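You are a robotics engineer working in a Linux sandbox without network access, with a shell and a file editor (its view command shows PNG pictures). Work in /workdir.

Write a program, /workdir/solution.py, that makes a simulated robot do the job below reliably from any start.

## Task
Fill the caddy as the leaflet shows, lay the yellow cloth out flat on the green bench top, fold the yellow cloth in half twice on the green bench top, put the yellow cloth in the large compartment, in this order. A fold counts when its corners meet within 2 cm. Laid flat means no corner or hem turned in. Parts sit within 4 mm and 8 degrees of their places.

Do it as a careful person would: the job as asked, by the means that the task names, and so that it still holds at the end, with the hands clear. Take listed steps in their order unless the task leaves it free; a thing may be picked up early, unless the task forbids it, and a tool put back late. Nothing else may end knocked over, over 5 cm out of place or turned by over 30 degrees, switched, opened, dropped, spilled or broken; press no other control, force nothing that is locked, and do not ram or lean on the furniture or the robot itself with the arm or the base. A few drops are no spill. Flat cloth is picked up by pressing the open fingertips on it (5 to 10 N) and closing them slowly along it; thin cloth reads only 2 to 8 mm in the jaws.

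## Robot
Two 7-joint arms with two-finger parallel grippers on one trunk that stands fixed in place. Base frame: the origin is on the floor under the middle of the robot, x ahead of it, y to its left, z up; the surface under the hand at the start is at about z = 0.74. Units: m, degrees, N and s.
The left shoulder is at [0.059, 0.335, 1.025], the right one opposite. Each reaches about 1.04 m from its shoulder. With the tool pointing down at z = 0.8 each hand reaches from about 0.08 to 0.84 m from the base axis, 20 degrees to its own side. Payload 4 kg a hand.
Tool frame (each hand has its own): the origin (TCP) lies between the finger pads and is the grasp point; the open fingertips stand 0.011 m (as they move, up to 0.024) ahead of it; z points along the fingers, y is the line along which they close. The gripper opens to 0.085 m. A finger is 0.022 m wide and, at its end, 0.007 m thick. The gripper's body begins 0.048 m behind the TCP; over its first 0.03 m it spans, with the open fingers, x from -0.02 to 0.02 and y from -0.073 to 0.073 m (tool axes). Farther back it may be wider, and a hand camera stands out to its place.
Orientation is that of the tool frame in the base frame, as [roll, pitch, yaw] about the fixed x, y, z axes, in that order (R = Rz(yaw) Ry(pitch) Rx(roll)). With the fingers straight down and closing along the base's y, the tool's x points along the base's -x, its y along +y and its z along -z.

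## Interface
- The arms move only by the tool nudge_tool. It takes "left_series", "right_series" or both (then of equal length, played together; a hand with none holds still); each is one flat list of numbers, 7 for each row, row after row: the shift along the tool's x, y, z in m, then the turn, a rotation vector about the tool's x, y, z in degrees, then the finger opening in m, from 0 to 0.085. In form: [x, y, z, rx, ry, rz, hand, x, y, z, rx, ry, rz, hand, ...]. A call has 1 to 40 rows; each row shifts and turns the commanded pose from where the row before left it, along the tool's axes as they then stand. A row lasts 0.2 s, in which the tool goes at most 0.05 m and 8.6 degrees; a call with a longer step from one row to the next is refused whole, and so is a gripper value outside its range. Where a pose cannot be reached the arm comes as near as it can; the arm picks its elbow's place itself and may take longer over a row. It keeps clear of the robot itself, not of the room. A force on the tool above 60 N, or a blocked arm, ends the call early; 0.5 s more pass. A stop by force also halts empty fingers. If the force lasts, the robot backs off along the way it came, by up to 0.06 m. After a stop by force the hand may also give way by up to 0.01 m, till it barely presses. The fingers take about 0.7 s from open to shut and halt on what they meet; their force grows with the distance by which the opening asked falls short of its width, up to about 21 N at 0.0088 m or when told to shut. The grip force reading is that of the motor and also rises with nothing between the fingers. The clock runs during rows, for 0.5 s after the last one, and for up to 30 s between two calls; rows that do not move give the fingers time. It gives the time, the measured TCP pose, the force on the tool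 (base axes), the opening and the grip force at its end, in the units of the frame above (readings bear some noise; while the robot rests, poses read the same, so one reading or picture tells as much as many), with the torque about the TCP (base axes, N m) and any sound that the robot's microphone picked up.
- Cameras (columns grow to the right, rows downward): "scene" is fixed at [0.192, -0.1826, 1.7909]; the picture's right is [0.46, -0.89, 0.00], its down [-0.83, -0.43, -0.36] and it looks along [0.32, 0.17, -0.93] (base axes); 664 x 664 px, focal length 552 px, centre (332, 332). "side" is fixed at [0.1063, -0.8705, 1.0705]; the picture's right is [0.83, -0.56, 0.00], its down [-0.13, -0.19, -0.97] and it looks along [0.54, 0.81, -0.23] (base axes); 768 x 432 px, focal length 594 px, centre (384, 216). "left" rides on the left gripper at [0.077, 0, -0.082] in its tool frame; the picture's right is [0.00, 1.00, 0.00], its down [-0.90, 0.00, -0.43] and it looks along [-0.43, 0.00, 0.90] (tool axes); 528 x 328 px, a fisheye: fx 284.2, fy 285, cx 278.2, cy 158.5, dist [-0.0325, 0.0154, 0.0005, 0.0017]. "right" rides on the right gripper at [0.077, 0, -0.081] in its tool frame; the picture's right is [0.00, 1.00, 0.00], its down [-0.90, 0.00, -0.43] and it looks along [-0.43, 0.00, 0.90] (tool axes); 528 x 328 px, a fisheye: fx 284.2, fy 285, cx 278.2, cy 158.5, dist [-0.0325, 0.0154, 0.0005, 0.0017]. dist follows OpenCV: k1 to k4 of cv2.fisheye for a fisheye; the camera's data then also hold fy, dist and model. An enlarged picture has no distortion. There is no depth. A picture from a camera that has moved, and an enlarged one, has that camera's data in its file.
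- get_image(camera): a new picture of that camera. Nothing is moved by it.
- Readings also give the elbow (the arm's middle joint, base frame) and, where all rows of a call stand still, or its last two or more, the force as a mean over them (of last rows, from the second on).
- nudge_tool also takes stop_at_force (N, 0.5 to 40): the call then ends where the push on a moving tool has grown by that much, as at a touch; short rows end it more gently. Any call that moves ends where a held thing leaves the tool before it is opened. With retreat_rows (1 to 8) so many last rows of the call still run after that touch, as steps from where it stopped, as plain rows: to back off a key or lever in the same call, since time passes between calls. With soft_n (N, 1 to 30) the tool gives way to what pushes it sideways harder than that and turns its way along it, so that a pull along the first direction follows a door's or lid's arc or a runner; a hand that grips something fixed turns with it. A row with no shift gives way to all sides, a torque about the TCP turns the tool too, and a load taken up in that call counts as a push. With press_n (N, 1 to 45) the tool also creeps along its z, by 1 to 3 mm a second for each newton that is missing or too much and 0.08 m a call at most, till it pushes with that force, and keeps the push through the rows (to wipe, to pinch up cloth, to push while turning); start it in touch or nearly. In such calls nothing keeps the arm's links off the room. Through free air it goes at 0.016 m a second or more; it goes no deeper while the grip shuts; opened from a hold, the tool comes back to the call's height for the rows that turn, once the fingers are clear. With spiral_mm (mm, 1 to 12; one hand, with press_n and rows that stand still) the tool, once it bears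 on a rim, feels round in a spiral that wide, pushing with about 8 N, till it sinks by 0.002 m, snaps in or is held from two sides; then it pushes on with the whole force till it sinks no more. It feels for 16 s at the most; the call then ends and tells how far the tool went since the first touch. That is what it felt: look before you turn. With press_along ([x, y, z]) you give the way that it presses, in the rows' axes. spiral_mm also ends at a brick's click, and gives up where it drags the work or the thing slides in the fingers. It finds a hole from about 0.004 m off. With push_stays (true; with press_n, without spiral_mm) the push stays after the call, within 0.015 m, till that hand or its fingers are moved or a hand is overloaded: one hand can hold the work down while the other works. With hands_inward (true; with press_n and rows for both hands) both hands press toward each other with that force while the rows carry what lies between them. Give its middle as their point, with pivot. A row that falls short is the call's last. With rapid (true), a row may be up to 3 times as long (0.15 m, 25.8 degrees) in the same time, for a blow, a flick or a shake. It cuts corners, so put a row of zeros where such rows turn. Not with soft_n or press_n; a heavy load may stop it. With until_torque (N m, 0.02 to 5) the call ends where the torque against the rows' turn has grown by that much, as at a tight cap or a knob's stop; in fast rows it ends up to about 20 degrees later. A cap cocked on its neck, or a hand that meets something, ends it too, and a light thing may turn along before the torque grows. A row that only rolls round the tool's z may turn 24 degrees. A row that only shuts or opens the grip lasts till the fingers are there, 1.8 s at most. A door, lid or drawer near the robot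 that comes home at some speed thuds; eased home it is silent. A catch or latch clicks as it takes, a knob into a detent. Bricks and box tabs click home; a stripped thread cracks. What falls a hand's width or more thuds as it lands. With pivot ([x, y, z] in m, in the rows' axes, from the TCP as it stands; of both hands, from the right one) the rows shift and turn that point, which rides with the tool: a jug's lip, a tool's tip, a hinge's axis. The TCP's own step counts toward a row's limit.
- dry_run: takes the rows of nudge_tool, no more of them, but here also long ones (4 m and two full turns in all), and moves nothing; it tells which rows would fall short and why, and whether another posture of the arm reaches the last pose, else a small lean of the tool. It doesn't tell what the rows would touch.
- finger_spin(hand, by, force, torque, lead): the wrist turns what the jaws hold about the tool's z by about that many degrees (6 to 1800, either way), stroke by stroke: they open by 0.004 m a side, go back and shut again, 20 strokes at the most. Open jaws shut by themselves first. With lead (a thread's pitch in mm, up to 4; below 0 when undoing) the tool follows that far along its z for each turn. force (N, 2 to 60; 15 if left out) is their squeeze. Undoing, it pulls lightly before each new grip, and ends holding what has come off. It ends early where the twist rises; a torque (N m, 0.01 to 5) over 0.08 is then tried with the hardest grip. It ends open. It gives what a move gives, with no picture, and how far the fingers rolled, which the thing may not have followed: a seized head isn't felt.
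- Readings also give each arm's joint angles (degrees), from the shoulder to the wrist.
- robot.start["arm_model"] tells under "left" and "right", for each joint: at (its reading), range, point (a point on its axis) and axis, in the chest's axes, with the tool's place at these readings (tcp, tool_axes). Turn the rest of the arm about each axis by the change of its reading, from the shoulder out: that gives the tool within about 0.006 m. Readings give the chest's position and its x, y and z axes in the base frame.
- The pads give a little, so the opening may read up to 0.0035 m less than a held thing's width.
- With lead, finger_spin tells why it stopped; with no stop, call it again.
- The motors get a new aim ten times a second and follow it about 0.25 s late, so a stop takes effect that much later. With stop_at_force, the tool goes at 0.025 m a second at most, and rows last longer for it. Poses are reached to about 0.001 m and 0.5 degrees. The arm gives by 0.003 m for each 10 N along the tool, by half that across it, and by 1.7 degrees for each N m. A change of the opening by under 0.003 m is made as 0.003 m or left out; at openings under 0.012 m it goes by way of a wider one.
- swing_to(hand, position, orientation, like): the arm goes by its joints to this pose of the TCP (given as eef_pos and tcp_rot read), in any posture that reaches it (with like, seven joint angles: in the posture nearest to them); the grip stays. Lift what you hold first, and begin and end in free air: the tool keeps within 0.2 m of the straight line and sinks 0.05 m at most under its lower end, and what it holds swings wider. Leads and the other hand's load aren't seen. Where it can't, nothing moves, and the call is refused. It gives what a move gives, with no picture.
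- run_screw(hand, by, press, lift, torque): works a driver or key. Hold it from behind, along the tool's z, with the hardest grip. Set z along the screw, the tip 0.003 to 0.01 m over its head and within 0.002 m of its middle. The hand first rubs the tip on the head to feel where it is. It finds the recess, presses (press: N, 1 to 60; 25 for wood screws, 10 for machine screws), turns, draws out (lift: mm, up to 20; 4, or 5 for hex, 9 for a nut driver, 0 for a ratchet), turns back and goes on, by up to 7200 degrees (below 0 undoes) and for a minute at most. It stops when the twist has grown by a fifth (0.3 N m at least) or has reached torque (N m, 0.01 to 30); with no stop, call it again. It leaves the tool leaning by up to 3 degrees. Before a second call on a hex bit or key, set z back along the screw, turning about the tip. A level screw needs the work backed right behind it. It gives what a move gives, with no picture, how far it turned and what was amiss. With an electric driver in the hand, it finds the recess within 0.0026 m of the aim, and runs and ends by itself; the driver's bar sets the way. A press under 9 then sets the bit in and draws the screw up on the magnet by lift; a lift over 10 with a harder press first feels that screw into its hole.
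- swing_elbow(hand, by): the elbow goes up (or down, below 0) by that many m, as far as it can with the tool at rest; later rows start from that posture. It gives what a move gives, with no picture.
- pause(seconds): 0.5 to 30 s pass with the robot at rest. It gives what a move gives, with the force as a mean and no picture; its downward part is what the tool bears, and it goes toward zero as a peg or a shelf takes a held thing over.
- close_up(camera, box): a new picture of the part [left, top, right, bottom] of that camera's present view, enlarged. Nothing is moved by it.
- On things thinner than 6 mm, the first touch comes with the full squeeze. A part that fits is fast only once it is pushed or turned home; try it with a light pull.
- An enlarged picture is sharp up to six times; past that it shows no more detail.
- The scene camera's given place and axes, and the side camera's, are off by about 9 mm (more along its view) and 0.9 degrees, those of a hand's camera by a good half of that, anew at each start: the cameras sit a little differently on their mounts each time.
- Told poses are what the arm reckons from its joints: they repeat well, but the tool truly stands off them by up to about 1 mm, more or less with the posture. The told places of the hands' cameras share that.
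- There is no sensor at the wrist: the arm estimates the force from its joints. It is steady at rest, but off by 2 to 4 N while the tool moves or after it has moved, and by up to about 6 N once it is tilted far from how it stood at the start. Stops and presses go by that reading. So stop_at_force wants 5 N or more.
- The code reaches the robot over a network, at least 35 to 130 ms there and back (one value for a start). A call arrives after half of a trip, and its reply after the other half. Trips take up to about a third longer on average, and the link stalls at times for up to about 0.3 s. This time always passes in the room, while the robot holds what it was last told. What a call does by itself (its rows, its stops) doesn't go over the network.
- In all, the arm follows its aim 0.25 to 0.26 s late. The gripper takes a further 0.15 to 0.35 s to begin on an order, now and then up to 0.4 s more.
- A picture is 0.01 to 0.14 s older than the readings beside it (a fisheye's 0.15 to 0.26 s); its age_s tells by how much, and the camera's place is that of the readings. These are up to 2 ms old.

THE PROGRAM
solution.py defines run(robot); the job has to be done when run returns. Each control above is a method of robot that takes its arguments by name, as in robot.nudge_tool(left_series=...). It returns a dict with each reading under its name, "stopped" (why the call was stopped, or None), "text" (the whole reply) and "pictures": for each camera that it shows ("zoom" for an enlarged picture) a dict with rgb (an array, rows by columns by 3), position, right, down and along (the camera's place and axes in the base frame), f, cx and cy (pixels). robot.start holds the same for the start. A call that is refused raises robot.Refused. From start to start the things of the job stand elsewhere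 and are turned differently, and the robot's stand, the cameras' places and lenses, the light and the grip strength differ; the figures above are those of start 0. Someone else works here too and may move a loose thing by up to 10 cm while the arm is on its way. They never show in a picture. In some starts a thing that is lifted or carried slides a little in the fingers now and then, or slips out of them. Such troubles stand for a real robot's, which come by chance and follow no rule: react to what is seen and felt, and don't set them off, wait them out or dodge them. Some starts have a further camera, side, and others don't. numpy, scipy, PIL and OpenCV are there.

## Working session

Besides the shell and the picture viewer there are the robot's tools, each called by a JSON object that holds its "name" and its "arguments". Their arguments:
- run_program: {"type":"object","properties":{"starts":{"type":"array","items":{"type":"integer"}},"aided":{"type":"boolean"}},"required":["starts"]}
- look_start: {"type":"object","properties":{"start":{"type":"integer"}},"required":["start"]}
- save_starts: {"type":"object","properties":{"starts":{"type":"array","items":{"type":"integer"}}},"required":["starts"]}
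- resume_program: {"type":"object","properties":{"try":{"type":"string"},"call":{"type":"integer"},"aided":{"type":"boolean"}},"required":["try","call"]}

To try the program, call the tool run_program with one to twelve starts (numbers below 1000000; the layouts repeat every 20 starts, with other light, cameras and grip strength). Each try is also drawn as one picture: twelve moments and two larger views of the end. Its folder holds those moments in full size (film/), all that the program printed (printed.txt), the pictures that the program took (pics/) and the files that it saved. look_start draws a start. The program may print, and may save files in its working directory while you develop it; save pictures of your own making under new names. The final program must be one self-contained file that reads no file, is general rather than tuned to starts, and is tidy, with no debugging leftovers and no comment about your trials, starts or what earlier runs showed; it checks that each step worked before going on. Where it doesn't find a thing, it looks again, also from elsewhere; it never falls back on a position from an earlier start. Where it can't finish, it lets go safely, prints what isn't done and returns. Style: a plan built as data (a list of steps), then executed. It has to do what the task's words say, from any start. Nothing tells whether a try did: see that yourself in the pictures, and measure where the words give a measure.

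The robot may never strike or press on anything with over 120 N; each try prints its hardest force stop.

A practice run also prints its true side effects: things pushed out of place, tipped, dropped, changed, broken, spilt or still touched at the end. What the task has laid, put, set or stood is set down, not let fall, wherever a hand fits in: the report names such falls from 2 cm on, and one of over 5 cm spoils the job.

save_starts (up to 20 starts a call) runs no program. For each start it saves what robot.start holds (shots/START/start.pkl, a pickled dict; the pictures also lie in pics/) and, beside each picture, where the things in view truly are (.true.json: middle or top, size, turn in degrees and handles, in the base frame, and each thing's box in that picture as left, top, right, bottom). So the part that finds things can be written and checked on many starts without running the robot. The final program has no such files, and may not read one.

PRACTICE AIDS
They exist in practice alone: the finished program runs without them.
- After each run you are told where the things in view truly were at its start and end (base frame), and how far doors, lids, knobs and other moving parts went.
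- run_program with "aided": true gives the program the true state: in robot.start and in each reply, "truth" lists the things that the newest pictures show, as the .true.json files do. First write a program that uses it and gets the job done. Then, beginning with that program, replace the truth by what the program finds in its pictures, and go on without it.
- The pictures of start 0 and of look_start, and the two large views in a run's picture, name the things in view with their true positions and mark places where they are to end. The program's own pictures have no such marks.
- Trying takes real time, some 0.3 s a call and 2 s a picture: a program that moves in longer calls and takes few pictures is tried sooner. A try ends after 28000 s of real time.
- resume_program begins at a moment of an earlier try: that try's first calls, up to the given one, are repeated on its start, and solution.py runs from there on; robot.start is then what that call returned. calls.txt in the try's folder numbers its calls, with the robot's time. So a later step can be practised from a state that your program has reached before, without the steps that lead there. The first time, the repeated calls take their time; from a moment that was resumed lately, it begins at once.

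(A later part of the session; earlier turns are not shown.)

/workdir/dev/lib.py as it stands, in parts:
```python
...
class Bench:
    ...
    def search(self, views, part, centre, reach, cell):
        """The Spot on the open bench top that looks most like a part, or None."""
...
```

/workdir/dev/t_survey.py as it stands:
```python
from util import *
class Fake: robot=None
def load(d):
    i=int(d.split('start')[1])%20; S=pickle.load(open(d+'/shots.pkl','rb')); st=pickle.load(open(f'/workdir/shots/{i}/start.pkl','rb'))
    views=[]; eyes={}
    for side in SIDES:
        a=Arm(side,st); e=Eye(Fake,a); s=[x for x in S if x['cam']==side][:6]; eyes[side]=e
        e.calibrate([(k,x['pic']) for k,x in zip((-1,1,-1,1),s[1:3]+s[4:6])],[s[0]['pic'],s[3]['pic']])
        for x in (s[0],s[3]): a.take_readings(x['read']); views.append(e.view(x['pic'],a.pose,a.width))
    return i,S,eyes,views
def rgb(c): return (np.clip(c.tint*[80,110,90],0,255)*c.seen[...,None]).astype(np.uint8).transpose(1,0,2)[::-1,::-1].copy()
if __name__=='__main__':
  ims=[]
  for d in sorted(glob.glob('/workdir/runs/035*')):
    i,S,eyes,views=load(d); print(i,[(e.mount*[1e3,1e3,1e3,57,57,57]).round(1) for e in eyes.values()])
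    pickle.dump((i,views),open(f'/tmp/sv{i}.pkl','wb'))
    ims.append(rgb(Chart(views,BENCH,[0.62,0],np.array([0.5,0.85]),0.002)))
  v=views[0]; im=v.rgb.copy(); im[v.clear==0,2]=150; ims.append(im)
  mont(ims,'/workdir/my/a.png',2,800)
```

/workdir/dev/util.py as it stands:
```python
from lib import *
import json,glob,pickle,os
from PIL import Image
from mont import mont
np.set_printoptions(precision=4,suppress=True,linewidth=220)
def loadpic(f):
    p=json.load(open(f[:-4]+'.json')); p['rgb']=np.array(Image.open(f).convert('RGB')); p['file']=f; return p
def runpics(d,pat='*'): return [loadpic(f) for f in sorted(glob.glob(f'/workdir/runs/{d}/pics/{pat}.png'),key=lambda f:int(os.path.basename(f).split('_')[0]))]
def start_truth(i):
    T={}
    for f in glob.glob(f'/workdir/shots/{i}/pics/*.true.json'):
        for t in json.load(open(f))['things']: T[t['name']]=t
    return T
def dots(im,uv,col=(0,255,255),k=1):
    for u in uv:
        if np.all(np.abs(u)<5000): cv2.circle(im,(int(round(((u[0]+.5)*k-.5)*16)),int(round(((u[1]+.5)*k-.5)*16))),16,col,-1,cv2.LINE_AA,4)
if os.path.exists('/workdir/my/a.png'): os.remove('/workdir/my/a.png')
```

View /workdir/my/a.png

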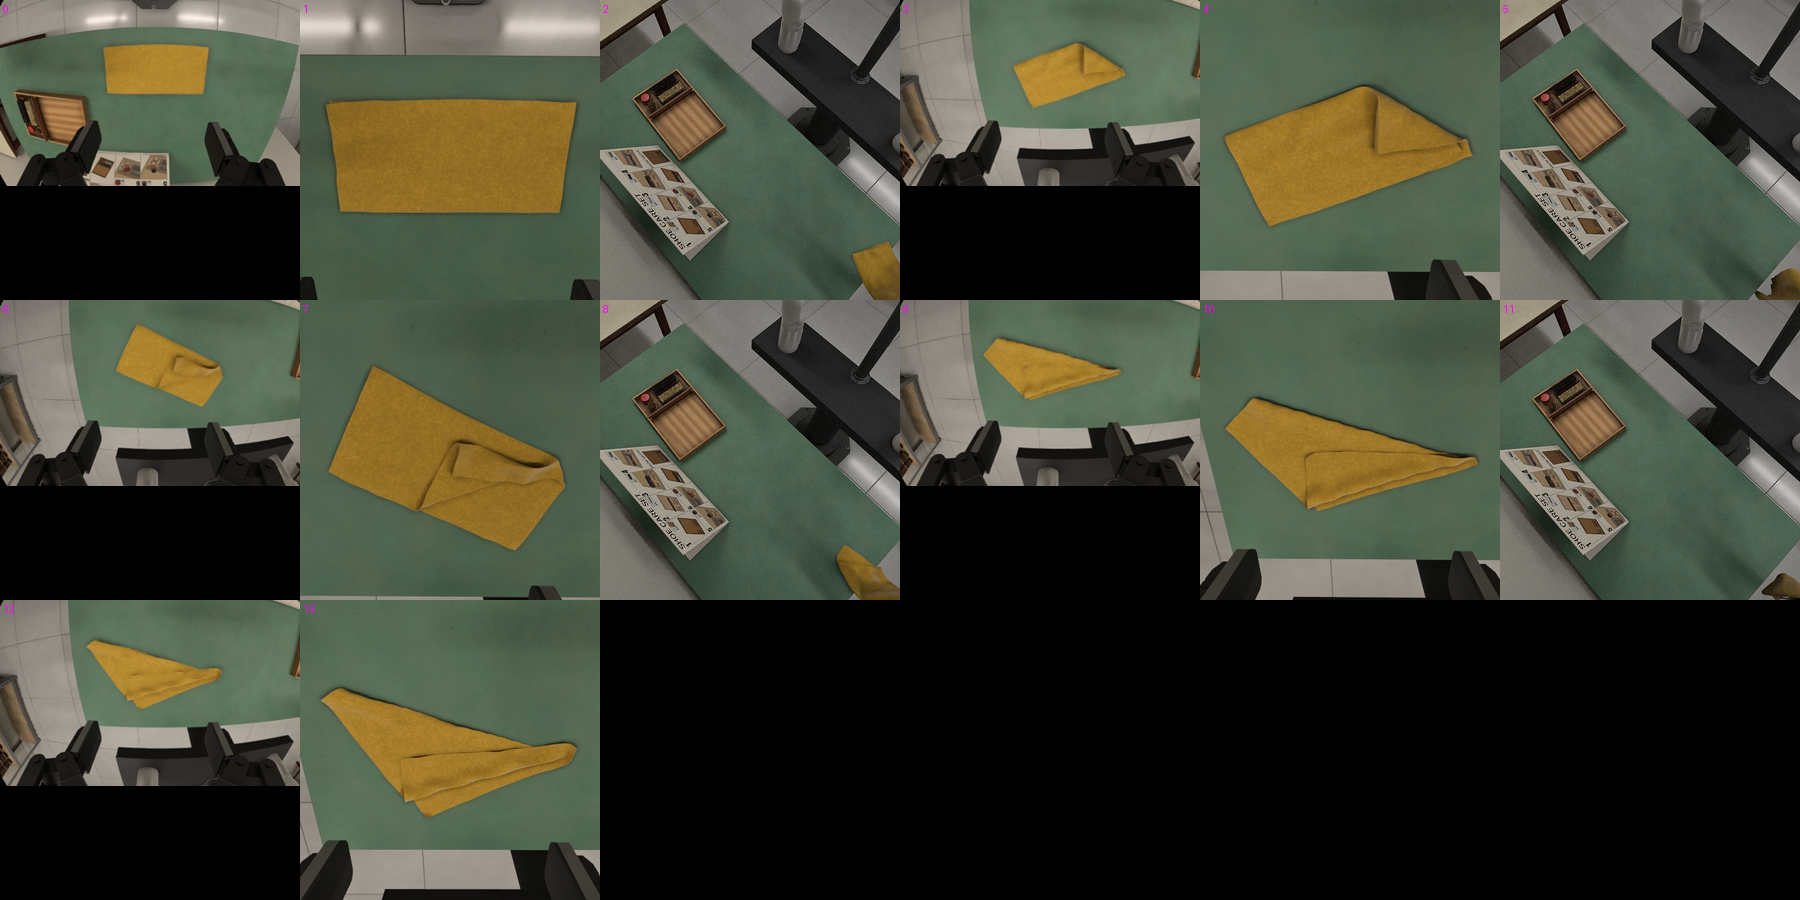

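```bash
cd /workdir/runs; grep -A2 -H LOST */log.txt | grep -v '^--' | sed 's/log.txt[:-]//' | grep -v "pos \[" | python3 -c "
import sys,re
for l in sys.stdin:
    l=l.strip()
    m=re.search(r\"'name': '([^']*)'\",l)
    if 'LOST' in l: print(l[:40],end=' ')
    elif m: print(m.group(1),re.search(r\"'centre': (\[[^\]]*\])\",l).group(1),re.findall(r\"'tilt': [0-9.]*\",l))
    else: print(l[:100])
"; cd ../dev; python3 - <<'EOF'
import pickle,glob,cv2,numpy as np
for d in sorted(glob.glob('/workdir/runs/*'))[85:]:
    try: S,M=pickle.load(open(d+'/sheets.pkl','rb'))
    except Exception: continue
    for s in S:
        L=np.float32(s['line']); r=cv2.minAreaRect(L); a=cv2.contourArea(L)
        if a>0.03: continue
        c=np.array(s['truth']['own_corners']); g=max(np.linalg.norm(c[i]-c[j]) for i in range(4) for j in range(4))
        print(d[14:17],'%.0f %.0f fill %.3f area %.0f gap %.0f top %.0f'%(max(r[1])*1e3,min(r[1])*1e3,a/r[1][0]/r[1][1],a*1e4,g*1e3,(s['truth']['top_z']-.74)*1e3),end=' | ')
    print()
EOF
```

```text
036_start10/[94] LOST stopped in row 15  cream shoe brush [0.532, -0.064, 0.757] ["'tilt': 95"]
037_start13/[202] LOST 0.0 black shoe brush [0.544, -0.401, 0.765] ["'tilt': 0"]
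047_start22/[126] LOST 0.0 black shoe brush [0.466, -0.06, 0.757] ["'tilt': 95"]
047_start30/[47] LOST 0.0 divider [0.501, 0.284, 0.758] ["'tilt': 0"]
047_start31/[157] LOST 0.0 black shoe brush [0.362, -0.042, 0.759] ["'tilt': 0"]
047_start32/[87] LOST 0.0 cream shoe brush [0.636, -0.029, 0.757] ["'tilt': 95"]
047_start35/[59] LOST 0.0 divider [0.426, 0.149, 0.758] ["'tilt': 0"]
047_start35/[106] LOST 0.0 divider [0.439, 0.105, 0.758] ["'tilt': 0"]
065_start40/[128] LOST 0.0 black shoe brush [0.472, 0.231, 0.759] ["'tilt': 0"]
065_start40/[225] LOST 0.0 round dauber [0.595, 0.168, 0.758] ["'tilt': 180"]
065_start43/[92] LOST 0.0 cream shoe brush [0.594, 0.079, 0.758] ["'tilt': 98"]
065_start48/[271] LOST 0.0 round dauber [0.5, -0.159, 0.764] ["'tilt': 0"]
065_start50/[52] LOST 0.0 divider [0.499, 0.288, 0.758] ["'tilt': 0"]
065_start50/[300] LOST 0.0 black shoe brush [0.421, 0.094, 0.759] ["'tilt': 0"]
065_start51/[195] LOST 0.0 round dauber [0.521, -0.184, 0.757] ["'tilt': 93"]
066_start47/[103] LOST 0.0 cream shoe brush [0.526, 0.324, 0.759] ["'tilt': 0"]
066_start50/[222] LOST 0.0 black shoe brush [0.484, 0.014, 0.759] ["'tilt': 0"]
066_start50/[306] LOST 0.0 black shoe brush [0.8, -0.344, 0.771] ["'tilt': 6"]
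080_start47/[68] LOST 0.0 divider [0.581, -0.089, 0.764] ["'tilt': 86"]
080_start52/[100] LOST 0.0 cream shoe brush [0.59, 0.026, 0.759] ["'tilt': 0"]
080_start52/[236] LOST 0.0 black shoe brush [0.523, 0.103, 0.757] ["'tilt': 95"]
080_start54/[101] LOST 0.0 cream shoe brush [0.577, 0.084, 0.759] ["'tilt': 0"]

047 230 104 fill 0.750 area 179 gap 232 top 65 | 047 308 133 fill 0.696 area 284 gap 317 top 25 | 047 315 133 fill 0.550 area 231 gap 316 top 31 | 
047 212 155 fill 0.607 area 199 gap 230 top 60 | 
047 202 201 fill 0.596 area 241 gap 243 top 64 | 047 292 166 fill 0.579 area 280 gap 264 top 64 | 
047 199 106 fill 0.705 area 148 gap 198 top 59 | 
047 194 111 fill 0.699 area 151 gap 200 top 67 | 

047 196 109 fill 0.733 area 157 gap 193 top 59 | 

047 192 135 fill 0.803 area 208 gap 192 top 63 | 
047 217 116 fill 0.698 area 176 gap 210 top 60 | 047 281 131 fill 0.669 area 247 gap 250 top 48 | 




052 154 153 fill 0.963 area 227 gap 16 top 21 | 













065 197 97 fill 0.750 area 144 gap 202 top 55 | 065 197 97 fill 0.751 area 144 gap 202 top 55 | 065 199 98 fill 0.733 area 144 gap 202 top 55 | 
065 261 101 fill 0.692 area 183 gap 247 top 54 | 

065 215 152 fill 0.601 area 196 gap 230 top 60 | 
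065 200 199 fill 0.600 area 240 gap 243 top 64 | 065 202 198 fill 0.584 area 233 gap 243 top 64 | 065 202 198 fill 0.594 area 238 gap 243 top 64 | 065 202 198 fill 0.584 area 234 gap 243 top 64 | 065 212 192 fill 0.549 area 223 gap 243 top 64 | 065 204 196 fill 0.605 area 242 gap 243 top 64 | 065 213 192 fill 0.550 area 225 gap 243 top 64 | 065 204 196 fill 0.605 area 242 gap 243 top 64 | 065 201 199 fill 0.593 area 237 gap 243 top 64 | 065 204 199 fill 0.584 area 236 gap 243 top 64 | 065 213 192 fill 0.548 area 224 gap 243 top 64 | 065 204 196 fill 0.606 area 242 gap 243 top 64 | 065 214 192 fill 0.548 area 224 gap 243 top 64 | 065 204 196 fill 0.602 area 240 gap 243 top 64 | 
065 201 107 fill 0.702 area 150 gap 199 top 59 | 065 200 105 fill 0.704 area 148 gap 199 top 59 | 065 200 105 fill 0.706 area 148 gap 199 top 59 | 065 201 105 fill 0.707 area 149 gap 199 top 59 | 065 200 106 fill 0.705 area 149 gap 199 top 59 | 065 306 154 fill 0.639 area 300 gap 264 top 35 | 
065 194 112 fill 0.692 area 151 gap 200 top 67 | 

065 213 157 fill 0.578 area 193 gap 231 top 60 | 065 214 151 fill 0.595 area 193 gap 231 top 60 | 065 215 152 fill 0.596 area 195 gap 231 top 60 | 065 215 153 fill 0.589 area 194 gap 231 top 60 | 065 214 151 fill 0.600 area 195 gap 231 top 60 | 065 214 151 fill 0.601 area 195 gap 231 top 60 | 065 213 153 fill 0.593 area 194 gap 231 top 60 | 065 215 152 fill 0.592 area 194 gap 231 top 60 | 065 214 151 fill 0.605 area 196 gap 231 top 60 | 065 211 155 fill 0.592 area 194 gap 231 top 60 | 065 211 153 fill 0.607 area 196 gap 231 top 60 | 065 213 154 fill 0.590 area 193 gap 231 top 60 | 065 215 153 fill 0.591 area 195 gap 231 top 60 | 065 214 151 fill 0.602 area 195 gap 231 top 60 | 
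065 233 119 fill 0.658 area 182 gap 236 top 60 | 065 233 118 fill 0.664 area 183 gap 236 top 60 | 065 233 119 fill 0.664 area 183 gap 236 top 60 | 065 234 119 fill 0.660 area 184 gap 236 top 60 | 065 234 118 fill 0.664 area 183 gap 236 top 60 | 065 233 118 fill 0.672 area 184 gap 236 top 60 | 065 233 118 fill 0.665 area 183 gap 236 top 60 | 065 233 119 fill 0.659 area 182 gap 236 top 60 | 065 233 129 fill 0.613 area 184 gap 236 top 60 | 065 233 118 fill 0.660 area 182 gap 236 top 60 | 065 234 119 fill 0.660 area 184 gap 236 top 60 | 065 234 119 fill 0.659 area 184 gap 236 top 60 | 065 233 119 fill 0.664 area 184 gap 236 top 60 | 065 233 117 fill 0.672 area 184 gap 236 top 60 | 

066 197 97 fill 0.753 area 144 gap 202 top 55 | 066 195 101 fill 0.712 area 140 gap 194 top 56 | 066 297 150 fill 0.636 area 283 gap 288 top 58 | 066 290 146 fill 0.703 area 298 gap 234 top 54 | 066 159 152 fill 0.953 area 230 gap 30 top 24 | 066 160 155 fill 0.967 area 240 gap 9 top 27 | 
066 262 101 fill 0.691 area 183 gap 247 top 54 | 066 280 101 fill 0.707 area 199 gap 261 top 38 | 066 214 212 fill 0.574 area 260 gap 175 top 35 | 066 155 153 fill 0.931 area 220 gap 48 top 29 | 066 179 158 fill 0.877 area 247 gap 46 top 35 | 066 181 158 fill 0.882 area 252 gap 46 top 35 | 
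066 211 154 fill 0.602 area 196 gap 230 top 60 | 066 178 154 fill 0.859 area 235 gap 63 top 36 | 066 177 151 fill 0.850 area 227 gap 63 top 36 | 066 190 183 fill 0.719 area 251 gap 114 top 32 | 066 366 97 fill 0.731 area 260 gap 345 top 29 | 066 374 113 fill 0.696 area 294 gap 351 top 35 | 
066 203 201 fill 0.597 area 244 gap 243 top 64 | 066 157 152 fill 0.964 area 230 gap 50 top 21 | 066 185 167 fill 0.851 area 262 gap 48 top 25 | 066 184 165 fill 0.856 area 260 gap 48 top 25 | 
066 201 107 fill 0.701 area 150 gap 199 top 59 | 066 156 151 fill 0.966 area 227 gap 53 top 20 | 066 162 156 fill 0.959 area 242 gap 9 top 22 | 
066 194 112 fill 0.692 area 151 gap 200 top 67 | 066 218 133 fill 0.759 area 220 gap 130 top 54 | 066 163 162 fill 0.869 area 229 gap 21 top 33 | 066 160 157 fill 0.890 area 224 gap 20 top 33 | 066 162 161 fill 0.872 area 227 gap 20 top 28 | 
066 214 156 fill 0.581 area 194 gap 231 top 60 | 











077 160 155 fill 0.950 area 236 gap 50 top 21 | 077 176 173 fill 0.848 area 258 gap 42 top 24 | 
078 159 156 fill 0.950 area 236 gap 50 top 21 | 078 182 167 fill 0.861 area 262 gap 45 top 27 | 
079 159 156 fill 0.948 area 236 gap 50 top 21 | 079 160 160 fill 0.941 area 240 gap 36 top 28 | 
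080 200 98 fill 0.742 area 145 gap 202 top 55 | 080 195 101 fill 0.709 area 140 gap 193 top 57 | 080 162 154 fill 0.838 area 210 gap 31 top 31 | 080 158 153 fill 0.840 area 203 gap 31 top 31 | 080 159 154 fill 0.873 area 214 gap 30 top 24 | 080 158 153 fill 0.881 area 213 gap 30 top 24 | 080 156 154 fill 0.882 area 213 gap 31 top 24 | 080 180 155 fill 0.894 area 249 gap 33 top 29 | 080 179 161 fill 0.905 area 261 gap 33 top 29 | 080 177 99 fill 0.770 area 135 gap 55 top 48 | 080 178 100 fill 0.769 area 137 gap 37 top 47 | 080 220 155 fill 0.635 area 216 gap 103 top 35 | 
080 260 99 fill 0.707 area 183 gap 247 top 54 | 080 287 114 fill 0.652 area 213 gap 277 top 46 | 080 159 137 fill 0.931 area 204 gap 43 top 32 | 080 155 134 fill 0.938 area 196 gap 43 top 32 | 080 168 149 fill 0.853 area 214 gap 47 top 39 | 080 160 159 fill 0.904 area 231 gap 38 top 20 | 080 163 160 fill 0.952 area 247 gap 16 top 26 | 
080 211 154 fill 0.604 area 197 gap 230 top 60 | 080 350 127 fill 0.663 area 295 gap 299 top 33 | 080 185 154 fill 0.816 area 232 gap 57 top 30 | 080 183 152 fill 0.817 area 227 gap 57 top 30 | 080 183 159 fill 0.805 area 234 gap 56 top 30 | 080 172 149 fill 0.853 area 219 gap 43 top 29 | 
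080 201 200 fill 0.601 area 241 gap 243 top 64 | 080 318 144 fill 0.636 area 292 gap 256 top 38 | 080 225 132 fill 0.661 area 196 gap 157 top 53 | 080 222 144 fill 0.662 area 212 gap 165 top 45 | 080 343 130 fill 0.637 area 283 gap 290 top 37 | 080 336 125 fill 0.654 area 275 gap 286 top 34 | 080 161 154 fill 0.871 area 216 gap 43 top 33 | 080 158 153 fill 0.901 area 218 gap 39 top 32 | 080 158 152 fill 0.907 area 218 gap 38 top 32 | 080 158 152 fill 0.907 area 218 gap 38 top 32 | 080 158 153 fill 0.906 area 219 gap 38 top 32 | 080 157 152 fill 0.917 area 219 gap 39 top 31 | 
080 201 106 fill 0.704 area 151 gap 199 top 59 | 080 154 150 fill 0.956 area 221 gap 16 top 24 | 080 151 151 fill 0.958 area 219 gap 16 top 25 | 080 152 151 fill 0.954 area 219 gap 16 top 25 | 080 152 151 fill 0.952 area 219 gap 16 top 25 | 080 152 151 fill 0.948 area 218 gap 16 top 25 | 080 150 150 fill 0.954 area 216 gap 16 top 25 | 

080 213 156 fill 0.585 area 195 gap 231 top 60 | 

080 211 155 fill 0.606 area 198 gap 231 top 60 | 080 296 106 fill 0.775 area 243 gap 267 top 47 | 
080 190 135 fill 0.802 area 207 gap 192 top 63 | 080 165 155 fill 0.887 area 227 gap 40 top 36 | 080 165 152 fill 0.899 area 226 gap 39 top 35 | 080 166 153 fill 0.893 area 226 gap 39 top 34 | 080 166 152 fill 0.894 area 226 gap 40 top 33 | 080 166 152 fill 0.895 area 226 gap 39 top 33 | 080 167 153 fill 0.892 area 228 gap 39 top 32 | 
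081 153 151 fill 0.974 area 224 gap 9 top 15 | 









091 152 151 fill 0.957 area 219 gap 11 top 29 | 
092 153 151 fill 0.971 area 224 gap 9 top 13 | 
093 164 161 fill 0.886 area 235 gap 54 top 31 | 
094 151 151 fill 0.959 area 218 gap 11 top 29 | 094 240 171 fill 0.685 area 282 gap 151 top 56 | 
095 175 148 fill 0.888 area 230 gap 53 top 28 | 
096 161 150 fill 0.926 area 224 gap 19 top 25 | 096 211 204 fill 0.676 area 290 gap 167 top 49 | 
097 153 150 fill 0.946 area 217 gap 16 top 28 | 097 203 203 fill 0.711 area 293 gap 157 top 60 | 




102 152 152 fill 0.969 area 224 gap 8 top 14 | 
103 155 153 fill 0.960 area 227 gap 11 top 13 | 
104 154 153 fill 0.961 area 227 gap 9 top 16 | 
105 154 154 fill 0.961 area 228 gap 10 top 16 | 
106 157 153 fill 0.959 area 231 gap 14 top 14 | 
107 156 153 fill 0.956 area 229 gap 12 top 16 | 
108 156 154 fill 0.957 area 230 gap 11 top 14 | 108 174 166 fill 0.872 area 252 gap 21 top 29 | 
109 157 154 fill 0.948 area 230 gap 12 top 16 | 
110 156 153 fill 0.957 area 229 gap 11 top 14 | 110 164 161 fill 0.894 area 236 gap 52 top 38 | 
111 158 155 fill 0.946 area 231 gap 14 top 15 | 111 163 159 fill 0.923 area 239 gap 45 top 32 | 
112 158 154 fill 0.946 area 231 gap 13 top 14 | 112 165 159 fill 0.918 area 241 gap 57 top 34 | 
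113 157 155 fill 0.947 area 230 gap 13 top 15 | 113 156 156 fill 0.954 area 232 gap 10 top 24 | 
114 159 158 fill 0.901 area 227 gap 66 top 34 | 114 170 167 fill 0.857 area 244 gap 30 top 28 | 
115 155 154 fill 0.961 area 229 gap 10 top 14 | 115 155 154 fill 0.974 area 232 gap 9 top 19 | 
```

```bash
cd /workdir/runs; for d in 080*; do echo "== $d moves $(grep -c '] move' $d/log.txt) wipes $(grep -c '] wipe' $d/log.txt) end $(tail -1 $d/log.txt | cut -c1-90)"; grep -E "STOPPED|MISHAP|  ! |unreach" $d/log.txt | cut -c1-170 | awk '{k=$0; sub(/^\[[0-9]*\]/,"",k); gsub(/[0-9.]+/,"",k); if (c[k]++<2) print}'; done
```

```text
== 080_start41 moves 36 wipes 11 end [2237] TROUBLE the cloth does not come to lie flat
[331] MISHAP the fingers did not get hold of it
[643]   ! 261 nudge_tool stopped in row 4 (left hand): the held thing left the tool; the commanded pose is now the measured one {}
[648] MISHAP the fingers did not get hold of it
[1397] MISHAP put the cloth in the large compartment it is not where it was
[1427] MISHAP put the cloth in the large compartment the fingers did not get hold of it
[1457] MISHAP put the cloth in the large compartment the fingers did not get hold of it
[1811]   ! 639 nudge_tool stopped in row 2 (left hand): the held thing left the tool; the commanded pose is now the measured one {}
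[1999]   unreachable? left [0.4789 0.346  1.011 ] -152 [-29.  32.]
[1999]   unreachable? left [0.304  0.3569 1.0501] -92 [-41.  29.]
[2195]   unreachable? left [0.3655 0.3655 1.011 ] 68 [-43.   6.]
[2195]   unreachable? left [0.3352 0.4006 1.0501] 76 [-34.  37.]
[2198] STOPPED None 0.078
[2198]   unreachable? left [0.3352 0.4006 1.0441] 76 [-34.  37.]
[2198]   unreachable? left [0.4086 0.3679 1.01  ] 81 [-34.  38.]
[2198]   unreachable? left [0.526  0.3136 0.8952] 95 [-31.  27.]
[2198]   unreachable? left [0.6234 0.2578 0.7711] 111 [-4. 11.]
[2198]   unreachable? left [0.6182 0.2218 0.7711] 111 [-4. 11.]
[2199] MISHAP a move was refused (row 1 steps farther than a row can; nothing moved)
[2201]   ! 755 nudge_tool stopped in row 6 (left hand): the force on the tool passed its limit at 60 N (the readings are from after the stop); the commanded pose is now t
[2201] MISHAP the right arm was stopped on its way: stopped in row 6 (left hand): the force on the tool passed its limit at 60 N (the readings are from after the stop); t
[2211] MISHAP it is not where it was
[2213] MISHAP it is not where it was
== 080_start42 moves 14 wipes 3 end [1077] DONE
[339]   ! 170 nudge_tool stopped in row 6 (left hand): the held thing left the tool; the commanded pose is now the measured one {}
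[356] MISHAP it slipped out of the fingers
[592]   unreachable? left [0.4814 0.2351 0.7716] -102 [ 8. 37.]
[600]   unreachable? left [0.5111 0.2288 0.8035] -102 [ 8. 37.]
[976] STOPPED None 0.102
== 080_start44 moves 16 wipes 6 end [1266] TROUBLE the cloth came out wrong time and again
[1041] MISHAP the fingers did not get hold of it
== 080_start45 moves 26 wipes 0 end [1268] TROUBLE it went amiss time and again
[529]   unreachable? right [0.4041 0.0314 1.011 ] -49 [38. 20.]
[529]   unreachable? right [0.2099 0.1643 1.0501] -124 [50. -1.]
[533] STOPPED None 0.312
[533]   unreachable? right [0.2049 0.1531 1.0501] -124 [50. -1.]
[534] MISHAP a move was refused (row 1 steps farther than a row can; nothing moved)
[537]   ! 221 nudge_tool stopped in row 10 (right hand): the held thing left the tool; the commanded pose is now the measured one {}
[537] MISHAP the right arm was stopped on its way: stopped in row 10 (right hand): the held thing left the tool; the commanded pose is now the measured one
[559] MISHAP the right hand did not get there
[618]   ! 246 nudge_tool stopped in row 18 (left hand): the arm was blocked (arm near the other arm); the commanded pose is now the measured one {}
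[618] MISHAP the right arm was stopped on its way: stopped in row 18 (left hand): the arm was blocked (arm near the other arm); the commanded pose is now the measured one
[639] MISHAP the right hand did not get there
[670]   unreachable? left [0.4773 0.0387 0.941 ] -1 [-27.   0.]
[670]   unreachable? left [0.4799 0.2201 0.7722] -1 [-20.   0.]
[670]   unreachable? left [0.5009 0.2257 0.7722] -1 [-20.   0.]
[674] MISHAP a move was refused (row 1 steps farther than a row can; nothing moved)
[707] MISHAP the fingers did not get hold of it
[787] MISHAP the fingers did not get hold of it
[1117] MISHAP put the cloth in the large compartment the fingers did not get hold of it
[1148] MISHAP put the cloth in the large compartment the fingers did not get hold of it
== 080_start46 moves 14 wipes 2 end [932] TROUBLE it went amiss time and again
[592]   unreachable? right [0.2739 0.0974 1.0486] -115 [58.  5.]
[666]   ! 274 nudge_tool stopped in row 2 (right hand): the held thing left the tool; the commanded pose is now the measured one {}
[715] STOPPED None 0.098
[786] MISHAP put the cloth in the large compartment the fingers did not get hold of it
[815] MISHAP put the cloth in the large compartment the fingers did not get hold of it
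== 080_start47 moves 0 wipes 0 end [573] TROUBLE the divider does not get into its place
[68]   ! 31 nudge_tool stopped in row 26 (right hand): the held thing left the tool; the commanded pose is now the measured one {}
== 080_start49 moves 12 wipes 2 end [939] TROUBLE the cloth does not come to lie flat
[921]   unreachable? right [0.4265 0.0442 1.011 ] 133 [37. 22.]
[921]   unreachable? right [0.232  0.0586 1.0501] 80 [46. 20.]
[924] STOPPED None 0.286
[924]   unreachable? right [0.3124 0.0587 1.01  ] 75 [46. 21.]
[924]   unreachable? right [0.4418 0.0605 0.8952] 61 [39. 12.]
[924]   unreachable? right [0.5535 0.0718 0.7711] 45 [8. 8.]
[925] MISHAP a move was refused (row 1 steps farther than a row can; nothing moved)
[926] MISHAP a move was refused (it found no way there; nothing moved)
[927] MISHAP a move was refused (it found no way there; nothing moved)
== 080_start52 moves 0 wipes 0 end [324] TROUBLE the black brush does not get into its place
[100]   ! 54 nudge_tool stopped in row 8 (right hand): the held thing left the tool; the commanded pose is now the measured one {}
[236]   ! 127 nudge_tool stopped in row 7 (right hand): the held thing left the tool; the commanded pose is now the measured one {}
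== 080_start53 moves 26 wipes 4 end [1599] TROUBLE the cloth does not come to lie flat
[425]   unreachable? right [0.5804 0.0047 0.7721] -136 [16.  1.]
[425]   unreachable? right [0.593  0.0747 0.7721] -136 [16.  1.]
[425]   unreachable? right [0.6005 0.0397 0.7721] -136 [16.  1.]
[480] MISHAP the fingers did not get hold of it
[606] MISHAP the fingers did not get hold of it
[940]   ! 355 nudge_tool stopped in row 2 (left hand): the held thing left the tool; the commanded pose is now the measured one {}
[971]   unreachable? left [0.3494 0.3878 1.0501] 76 [-34.  37.]
[1136]   unreachable? right [0.4865 0.0062 0.8952] -73 [ 36. -20.]
== 080_start54 moves 21 wipes 10 end [1568] TROUBLE the cloth came out wrong time and again
[101]   ! 54 nudge_tool stopped in row 7 (left hand): the held thing left the tool; the commanded pose is now the measured one {}
[484] MISHAP the right hand did not get there
[717]   ! 278 nudge_tool stopped in row 2 (right hand): the held thing left the tool; the commanded pose is now the measured one {}
[808] MISHAP fold the cloth in half again it is not where it was
[985] STOPPED None 0.01
[1018]   ! 366 nudge_tool stopped in row 2 (left hand): the held thing left the tool; the commanded pose is now the measured one {}
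[1019] STOPPED stopped in row 1 (left hand): the held thing left the tool; the commanded pose is now the measured one 0.003
[1436] MISHAP put the cloth in the large compartment the fingers did not get hold of it
[1466] MISHAP put the cloth in the large compartment the fingers did not get hold of it
```

```bash
cd /workdir/dev; python3 - <<'EOF'
import pickle,glob,numpy as np
for d in ['080_start41','080_start45','080_start49','080_start53']:
    S=pickle.load(open('/workdir/runs/%s/shots.pkl'%d,'rb')); last=-99
    print(d)
    out=[]
    for s in S:
        if s['read']['clock']-last<75: continue
        last=s['read']['clock']; r=s['read']
        out.append('%d:L%d,%d R%d,%d'%(last,r['left_joint angles'][2],r['left_joint angles'][4],r['right_joint angles'][2],r['right_joint angles'][4]))
    print(' | '.join(out))
s=pickle.load(open('/workdir/shots/0/start.pkl','rb')); print(s['arm_model']['left']['range'])
EOF
grep -B3 -A1 "unreachable? right \[0.4041" ../runs/080_start45/log.txt | cut -c1-200;  grep -B3 "unreachable? right \[0.4265" ../runs/080_start49/log.txt | cut -c1-200; grep -B3 "unreachable? left \[0.3655" ../runs/080_start41/log.txt | cut -c1-200; cat fake.py | head -60
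```

```text
080_start41
10:L-35,-3 R-27,0 | 89:L-19,5 R-28,22 | 170:L-19,5 R-48,41 | 269:L-6,1 R-42,34 | 371:L-20,9 R-39,11 | 482:L-19,9 R6,-1 | 589:L-67,21 R-12,4 | 689:L-12,7 R-2,2 | 775:L-54,13 R-9,2 | 877:L-43,10 R1,0 | 981:L-59,10 R33,-8 | 1090:L-82,49 R33,-8 | 1189:L-102,43 R14,-3 | 1268:L-47,19 R28,-6 | 1344:L-110,41 R13,-3 | 1436:L3,-1 R12,-3 | 1537:L-19,5 R25,-15 | 1643:L-14,7 R53,-16 | 1728:L56,-12 R40,-10 | 1823:L52,-14 R-15,4 | 1919:L11,-4 R18,-4 | 2028:L87,-27 R9,-1 | 2119:L27,-11 R-19,5 | 2211:L91,-33 R20,-5
080_start45
23:L-35,-3 R-29,0 | 98:L-19,5 R-25,21 | 190:L-19,5 R1,-1 | 280:L-19,5 R4,-9 | 363:L-3,2 R-7,1 | 455:L-52,15 R34,-9 | 548:L-98,-45 R46,-12 | 627:L-102,-42 R-44,14 | 720:L-28,8 R-1,0 | 832:L-6,3 R-42,13 | 931:L-21,9 R25,-6 | 1042:L-81,26 R5,-1 | 1125:L-22,12 R15,-3 | 1216:L-5,2 R22,-5
080_start49
9:L-35,-3 R-29,1 | 87:L-17,4 R6,-5 | 169:L-42,40 R-38,11 | 257:L-25,23 R-41,13 | 370:L-23,4 R59,161 | 473:L-39,10 R72,155 | 579:L-47,13 R79,150 | 663:L-48,12 R76,154 | 741:L-6,3 R80,152 | 846:L-40,8 R68,157
080_start53
9:L-35,-3 R-29,1 | 86:L-21,5 R0,0 | 162:L-21,5 R-4,3 | 249:L5,-1 R-37,30 | 331:L-5,2 R-29,8 | 454:L-52,13 R44,168 | 582:L-20,10 R-22,6 | 690:L-12,6 R5,0 | 817:L-57,20 R52,-14 | 921:L-47,25 R59,-18 | 1003:L-65,38 R55,-16 | 1107:L-100,44 R44,-12 | 1212:L-92,38 R-9,2 | 1302:L-40,20 R7,-1 | 1394:L-85,33 R-3,1 | 1469:L-28,12 R-3,1 | 1578:L-84,32 R-5,1
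[[-175.0, 175.0], [-126.0, 126.0], [-175.0, 175.0], [2.0, 145.0], [-175.0, 175.0], [-117.0, 117.0], [-175.0, 175.0]]
[504] pair 0.43 
[504] move [('left', 1, 0, [0.329, 0.032]), ('right', -1, 0, [0.547, -0.018])] 0.223 [0.58 0.14] 156 face -1
[529]   lifted [0.002, 0.0027] [0.0016, 0.0027] [0.0016, 0.0024]
[529]   unreachable? right [0.4041 0.0314 1.011 ] -49 [38. 20.]
[529]   unreachable? right [0.2099 0.1643 1.0501] -124 [50. -1.]
[896] pair 0.3 hem
[896] move [('left', 1, 10, [0.439, 0.161]), ('right', 1, 0, [0.6, 0.062])] 0.189 [0.58 0.17] 180 face -1
[921]   lifted [0.0019, 0.0022] [0.0019, 0.0022] [0.0019, 0.0022]
[921]   unreachable? right [0.4265 0.0442 1.011 ] 133 [37. 22.]
[2175] pair 0.55 hem
[2175] move [('left', 1, 0, [0.403, 0.302]), ('right', -1, 0, [0.439, 0.077])] 0.227 [0.6  0.14] 156 face -1
[2195]   lifted [0.0019, 0.0072] [0.0019, 0.0019] [0.0019, 0.0019]
[2195]   unreachable? left [0.3655 0.3655 1.011 ] 68 [-43.   6.]
"""Offline: a Workplace with a kinematic fake robot, for the planner."""
from t_survey import *
import time,lib
def bench_of(i):
    f=f'/workdir/dev/cache/b{i}.pkl'
    if not os.path.exists(f):
        d=sorted(glob.glob(f'/workdir/runs/03[5678]_start{i}'))[-1]; _,S,eyes,views=load(d); b=Bench(views); b.spots={}
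        os.makedirs('/workdir/dev/cache',exist_ok=True); pickle.dump(b,open(f,'wb'))
    return pickle.load(open(f,'rb'))
class R:
    def __init__(s,i): s.start=pickle.load(open(f'/workdir/shots/{i}/start.pkl','rb'))
def place_of(i):
    p=Workplace(R(i)); p.bench=bench_of(i)
    for a in p.arms: a.room=p.bench.hand_room
    return p
```

```bash
cd /workdir/dev; cat feat.py learn.py; cat regen.py; ls cache | head -50 | tr '\n' ' '
```

```text
from corners import *
def cues(sh):
    ch=sh.chart; gaps=sh.patch.gap(ch.points) if hasattr(ch,'points') else None
    inner=sh.patch.gaps+1<-0.002
    w=np.float32(inner)
    def soft(a,s): return cv2.GaussianBlur(a*w,(0,0),s)/(cv2.GaussianBlur(w,(0,0),s)+1e-3)
    light=ch.light
    rough=np.abs(soft(light,1.0)-soft(light,3.0)); slope=np.hypot(*np.gradient(soft(light,2.0)))
    sheen=soft(ch.blue,1.0)-np.quantile(ch.blue[inner],0.3); tone=soft(light,1.0)-np.median(light[inner])
    out=[]
    ang={r:sh.angles(r/1000) for r in (4,8,16,28,45)}
    g=block(np.arange(-0.005,0.04,0.001),np.arange(-0.04,0.04,0.001),[0.])[:,:2]
    for c in sh.corners:
        f={}
        for r in ang:
            a=ang[r][c.index]; f[f'blunt{r}']=max(a-95,0)/20; f[f'acute{r}']=max(88-a,0)/20
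        P=c.tip+g@np.array([c.inward,across(c.inward)]); ins=ch.read(inner,P)>0.99; r=length(g)
        for R in (12,22,36):
            m=ins&(r<R/1000)
            if m.sum()<3: m=r<0.004
            for n,L in (('rough',rough),('slope',slope),('sheen',np.abs(sheen)),('tone',np.abs(tone))):
                v=ch.read(L,P[m]); f[f'{n}{R}']=np.log(np.sqrt(np.mean(v**2))+(0.002 if n in('rough','slope') else 0.02))
        S=[]
        for way in (1,-1):
            e=sh.stretch(c.index,way*0.004,way*0.026); t=unit(e[-1]-e[0]); n=way*across(t)
            e2=sh.stretch(c.index,way*0.004,way*0.045)
            bend=lambda e:np.log(np.linalg.svd(e-e.mean(0),compute_uv=False)[1]/np.sqrt(len(e))+1e-4)
            rd=lambda L,d:np.mean(ch.read(L,e+d*n))
            S.append([bend(e),bend(e2),np.log(max(rd(light,-0.018)-rd(light,-0.005),0)+0.02),np.log(max(-rd(light,-0.0025)+rd(light,-0.018),0)+0.02),np.log(abs(rd(tone,0.0025)-rd(tone,0.007))+0.01),np.log(max(rd(ch.blue,0.002)-rd(ch.blue,0.006),0)+0.02),np.log(max(rd(ch.blue,0.0035)-rd(ch.blue,0.008),0)+0.02),min(sh.straight(c,way),0.2)*10])
        for k,n in enumerate(['bend','bendfar','shadow','shadow2','edgetone','edgesheen','edgesheen2','run']):
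            f[n+'_max']=max(S[0][k],S[1][k]); f[n+'_min']=min(S[0][k],S[1][k])
        f['cover']=sh.cover
        out.append(f)
    return out
if __name__=='__main__':
    D=[]
    for fi,fn in enumerate(sorted(glob.glob('cache/sh_*'))):
        for d in pickle.load(open(fn,'rb')):
            if d['folded']: continue
            try: sh=sheet_of(d)
            except Exception: continue
            for co,f in zip(sh.corners,cues(sh)):
                e=length(d['c'][:,:2]-co.tip); D.append((fi,d['k'],f,e.min(),co.trust,sh.cover,d['c'][np.argmin(e),2]-BENCH))
    pickle.dump(D,open('cache/feat.pkl','wb')); print(len(D))
import pickle,numpy as np,sys
from scipy.optimize import minimize
D=pickle.load(open('cache/feat.pkl','rb')); D=[d for d in D if (d[3]<0.009 or d[3]>0.015) and d[5]<0.95 and not (d[1]==0 and d[0]%3)]
names=list(D[0][2]); X=np.array([[d[2][n] for n in names] for d in D]); y=np.array([d[3]<0.009 for d in D],float); G=np.array([d[0] for d in D]); old=np.array([d[4] for d in D])
print(len(y),y.sum()); mu,sd=X.mean(0),X.std(0)+1e-9; Z=(X-mu)/sd
def fit(Z,y,l=1.0):
    A=np.c_[Z,np.ones(len(Z))]; w=np.zeros(A.shape[1])
    for _ in range(12):
        p=1/(1+np.exp(-A@w)); w-=np.linalg.solve(A.T@(A*(p*(1-p))[:,None])+l*np.eye(len(w)),A.T@(p-y)+l*w)
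    return w
def cv(cols):
    p=np.zeros(len(y))
    for k in range(5):
        t=G%5==k; w=fit(Z[~t][:,cols],y[~t]); p[t]=1/(1+np.exp(-np.c_[Z[t][:,cols],np.ones(t.sum())]@w))
    return p
ll=lambda p:-np.mean(y*np.log(p+1e-9)+(1-y)*np.log(1-p+1e-9))
def pr(p):
    o=np.argsort(-p); c=np.cumsum(y[o]); prec=c/np.arange(1,len(y)+1); return [round(prec[np.searchsorted(c,r*y.sum())],2) for r in (0.3,0.5,0.7,0.8,0.9)]
print('old',pr(old)); p=cv(list(range(len(names)))); print('all',round(ll(p),3),pr(p))
cols=[]
for _ in range(10):
    s=[(ll(cv(cols+[k])),k) for k in range(len(names)) if k not in cols]; l,k=min(s); cols.append(k); print(names[k],round(l,3),pr(cv(cols)))
w=fit(Z[:,cols],y); print({names[k]:round(w[i]/sd[k],2) for i,k in enumerate(cols)},round(w[-1]-sum(w[i]*mu[k]/sd[k] for i,k in enumerate(cols)),2))
"""regen.py pattern : sharp charts of all labelled sheets -> cache/sh_<run>.pkl"""
from t_survey import *
import sys,re
for d in sorted(sum([glob.glob('/workdir/runs/'+a) for a in sys.argv[1].split(',')],[]))[int(sys.argv[2])::2]:
    out='/workdir/dev/cache/sh_%s.pkl'%d.split('/')[-1]
    if os.path.exists(out): continue
    try: S,M=pickle.load(open(d+'/sheets.pkl','rb')); assert len(S)>1; i,P,eyes,_=load(d)
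    except Exception as e: continue
    R=[]; log=open(d+'/log.txt').read()
    for k,s in enumerate(S):
        if not s['truth']: continue
        c=np.array(s['truth']['own_corners']); D=sorted(length(c[i]-c[j]) for i in range(4) for j in range(i))
        views=[]; n=s['n']
        while n>=2 and P[n-1]['pic']['f']>300 and P[n-2]['pic']['f']<300 and P[n-1]['n']==P[n-2]['n']+1 and (not views or P[n]['n']-P[n-1]['n']<4) and (k==0 or n>S[k-1]['n']):
            for x in (P[n-1],P[n-2]):
                e=eyes[x['cam']]; e.arm.take_readings(x['read']); views.append(e.view(x['pic'],e.arm.pose,e.arm.width))
            n-=2
        if not views: continue
        ch=Chart(views,BENCH+0.003,s['line'].mean(0),0.26,0.001)
        m=[m for m in M if k and m[0]==S[k-1]['n']]; blk=log.split('SEE %d '%(k-1))[1].split('SEE %d '%k)[0] if k else ''
        kind=re.search(r'\] (toss|pair|wipe|fold|fetch)',blk)
        R.append(dict(k=k,corner=ch.corner,cell=ch.cell,tint=np.float16(ch.tint),seen=ch.seen,c=c,folded=D[1]<0.05,move=m[0] if m else None,kind=kind and kind[1],hem=' hem' in blk,bad='MISHAP' in blk,cam=views[0].origin))
    pickle.dump(R,open(out,'wb'))
b0.pkl b1.pkl b10.pkl b11.pkl b12.pkl b13.pkl b14.pkl b15.pkl b16.pkl b17.pkl b18.pkl b19.pkl b2.pkl b3.pkl b4.pkl b5.pkl b6.pkl b7.pkl b8.pkl b9.pkl feat.pkl place_45.pkl place_46.pkl sh_065_start41.pkl sh_065_start42.pkl sh_065_start44.pkl sh_065_start45.pkl sh_065_start46.pkl sh_065_start47.pkl sh_065_start49.pkl sh_065_start50.pkl sh_066_start41.pkl sh_066_start42.pkl sh_066_start44.pkl sh_066_start45.pkl sh_066_start46.pkl sh_066_start47.pkl sh_066_start49.pkl sh_080_start41.pkl sh_080_start42.pkl sh_080_start44.pkl sh_080_start45.pkl sh_080_start46.pkl sh_080_start49.pkl sh_080_start53.pkl sh_080_start54.pkl 
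```

```bash
cd /workdir/dev; python3 learn.py; cat corners.py | head -30; cat gal.py | head -40
```

```text
1099 363.0
old [np.float64(0.56), np.float64(0.53), np.float64(0.56), np.float64(0.53), np.float64(0.51)]
all 0.419 [np.float64(0.84), np.float64(0.81), np.float64(0.73), np.float64(0.66), np.float64(0.59)]
blunt45 0.54 [np.float64(0.49), np.float64(0.52), np.float64(0.53), np.float64(0.51), np.float64(0.48)]
edgetone_max 0.472 [np.float64(0.82), np.float64(0.77), np.float64(0.63), np.float64(0.59), np.float64(0.5)]
edgesheen_max 0.439 [np.float64(0.89), np.float64(0.84), np.float64(0.66), np.float64(0.61), np.float64(0.53)]
acute8 0.425 [np.float64(0.92), np.float64(0.86), np.float64(0.69), np.float64(0.63), np.float64(0.55)]
blunt4 0.407 [np.float64(0.88), np.float64(0.85), np.float64(0.75), np.float64(0.67), np.float64(0.55)]
slope36 0.401 [np.float64(0.9), np.float64(0.85), np.float64(0.73), np.float64(0.67), np.float64(0.57)]
bend_max 0.392 [np.float64(0.89), np.float64(0.83), np.float64(0.74), np.float64(0.7), np.float64(0.6)]
rough22 0.386 [np.float64(0.9), np.float64(0.84), np.float64(0.77), np.float64(0.69), np.float64(0.61)]
sheen36 0.383 [np.float64(0.9), np.float64(0.83), np.float64(0.75), np.float64(0.7), np.float64(0.6)]
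tone36 0.378 [np.float64(0.92), np.float64(0.84), np.float64(0.76), np.float64(0.71), np.float64(0.62)]
{'blunt45': np.float64(-0.95), 'edgetone_max': np.float64(-1.0), 'edgesheen_max': np.float64(-1.26), 'acute8': np.float64(-2.63), 'blunt4': np.float64(-0.78), 'slope36': np.float64(-2.05), 'bend_max': np.float64(0.85), 'rough22': np.float64(0.85), 'sheen36': np.float64(-0.93), 'tone36': np.float64(0.89)} -3.05
from util import *
import lib,glob,pickle
from lib import *
class C:
    def __init__(s,d):
        s.corner,s.cell,s.seen=d['corner'],d['cell'],d['seen']; s.tint=np.float32(d['tint'])
    tones=Chart.tones; cells=Chart.cells; read=Chart.read; gaps=Chart.gaps; opened=Chart.opened; outlines=Chart.outlines; filled=Chart.filled
def sheet_of(d):
    c=C(d); c.red,c.blue,c.light=c.tones(0.7); return Sheet(c,c.outlines(is_yellow(c))[0])
def all_sheets(pat='*'):
    for d in sorted(glob.glob('/workdir/runs/'+pat)):
        try: S,M=pickle.load(open(d+'/sheets.pkl','rb'))
        except Exception: continue
        for k,s in enumerate(S):
            if s['truth']:
                c=np.array(s['truth']['own_corners']); D=sorted(length(c[i]-c[j]) for i in range(4) for j in range(i))
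                if D[1]>0.05: yield d.split('/')[-1],k,s,c
def patch(sh,c,half=0.05,n=100):
    g=np.linspace(-half,half,n); P=c.tip+c.inward*(0.02+g[:,None,None])+across(c.inward)*g[None,:,None]
    return np.uint8(np.clip(sh.chart.read(sh.chart.tint,P)*[55,90,65]*1.1,0,255))
if __name__=='__main__':
    T,F=[],[]; n=0; ok=0
    for run,k,s,c in all_sheets():
        sh=sheet_of(s); n+=1
        for co in sh.corners:
            e=length(c[:,:2]-co.tip).min()
            if co.trust>0.3 and sh.cover<0.93: (T if e<0.008 else F if e>0.016 else []).append(patch(sh,co))
    print(n,len(T),len(F)); r=np.random.default_rng(0)
    ims=[T[i] for i in r.permutation(len(T))[:48]]+[F[i] for i in r.permutation(len(F))[:64]]
    cv2.imwrite('/workdir/my/a.png',cv2.resize(np.vstack([np.hstack(ims[i:i+16]) for i in range(0,112,16)]),None,fx=1.2,fy=1.2)[...,::-1])
exec(open('learn.py').read().split("print('old'")[0])
from corners import *
cols=[names.index(n) for n in sys.argv[1].split(',')]; p=cv(cols); files=sorted(glob.glob('cache/sh_*')); cache={}
def pic(i):
    fi,k,f,e=D[i][:4]
    if fi not in cache: cache[fi]={d['k']:d for d in pickle.load(open(files[fi],'rb'))}
    d=cache[fi][k]; sh=sheet_of(d); co=min(sh.corners,key=lambda c:abs(length(d['c'][:,:2]-c.tip).min()-e))
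    g=np.linspace(-0.045,0.045,156); P=co.tip+co.inward*(0.025+g[:,None,None])+across(co.inward)*g[None,:,None]
    im=np.uint8(np.clip(sh.chart.read(sh.chart.tint,P)*[70,110,80]*1.1,0,255)).copy()
    for c in d['c']:
        u=c[:2]-co.tip; cv2.circle(im,(int((u@across(co.inward)+0.045)/0.09*156),int((u@co.inward+0.02)/0.09*156)),3,(0,255,255),1)
    cv2.putText(im,'%.2f'%p[i],(2,12),0,0.45,(255,255,255),1); return im
o=np.argsort(-p); F=[i for i in o if not y[i]][:36]; T=[i for i in o[::-1] if y[i]][:96:4]
ims=[pic(i) for i in F+T]
cv2.imwrite('/workdir/my/a.png',np.vstack([np.hstack(ims[i:i+12]) for i in range(0,60,12)])[...,::-1])
```

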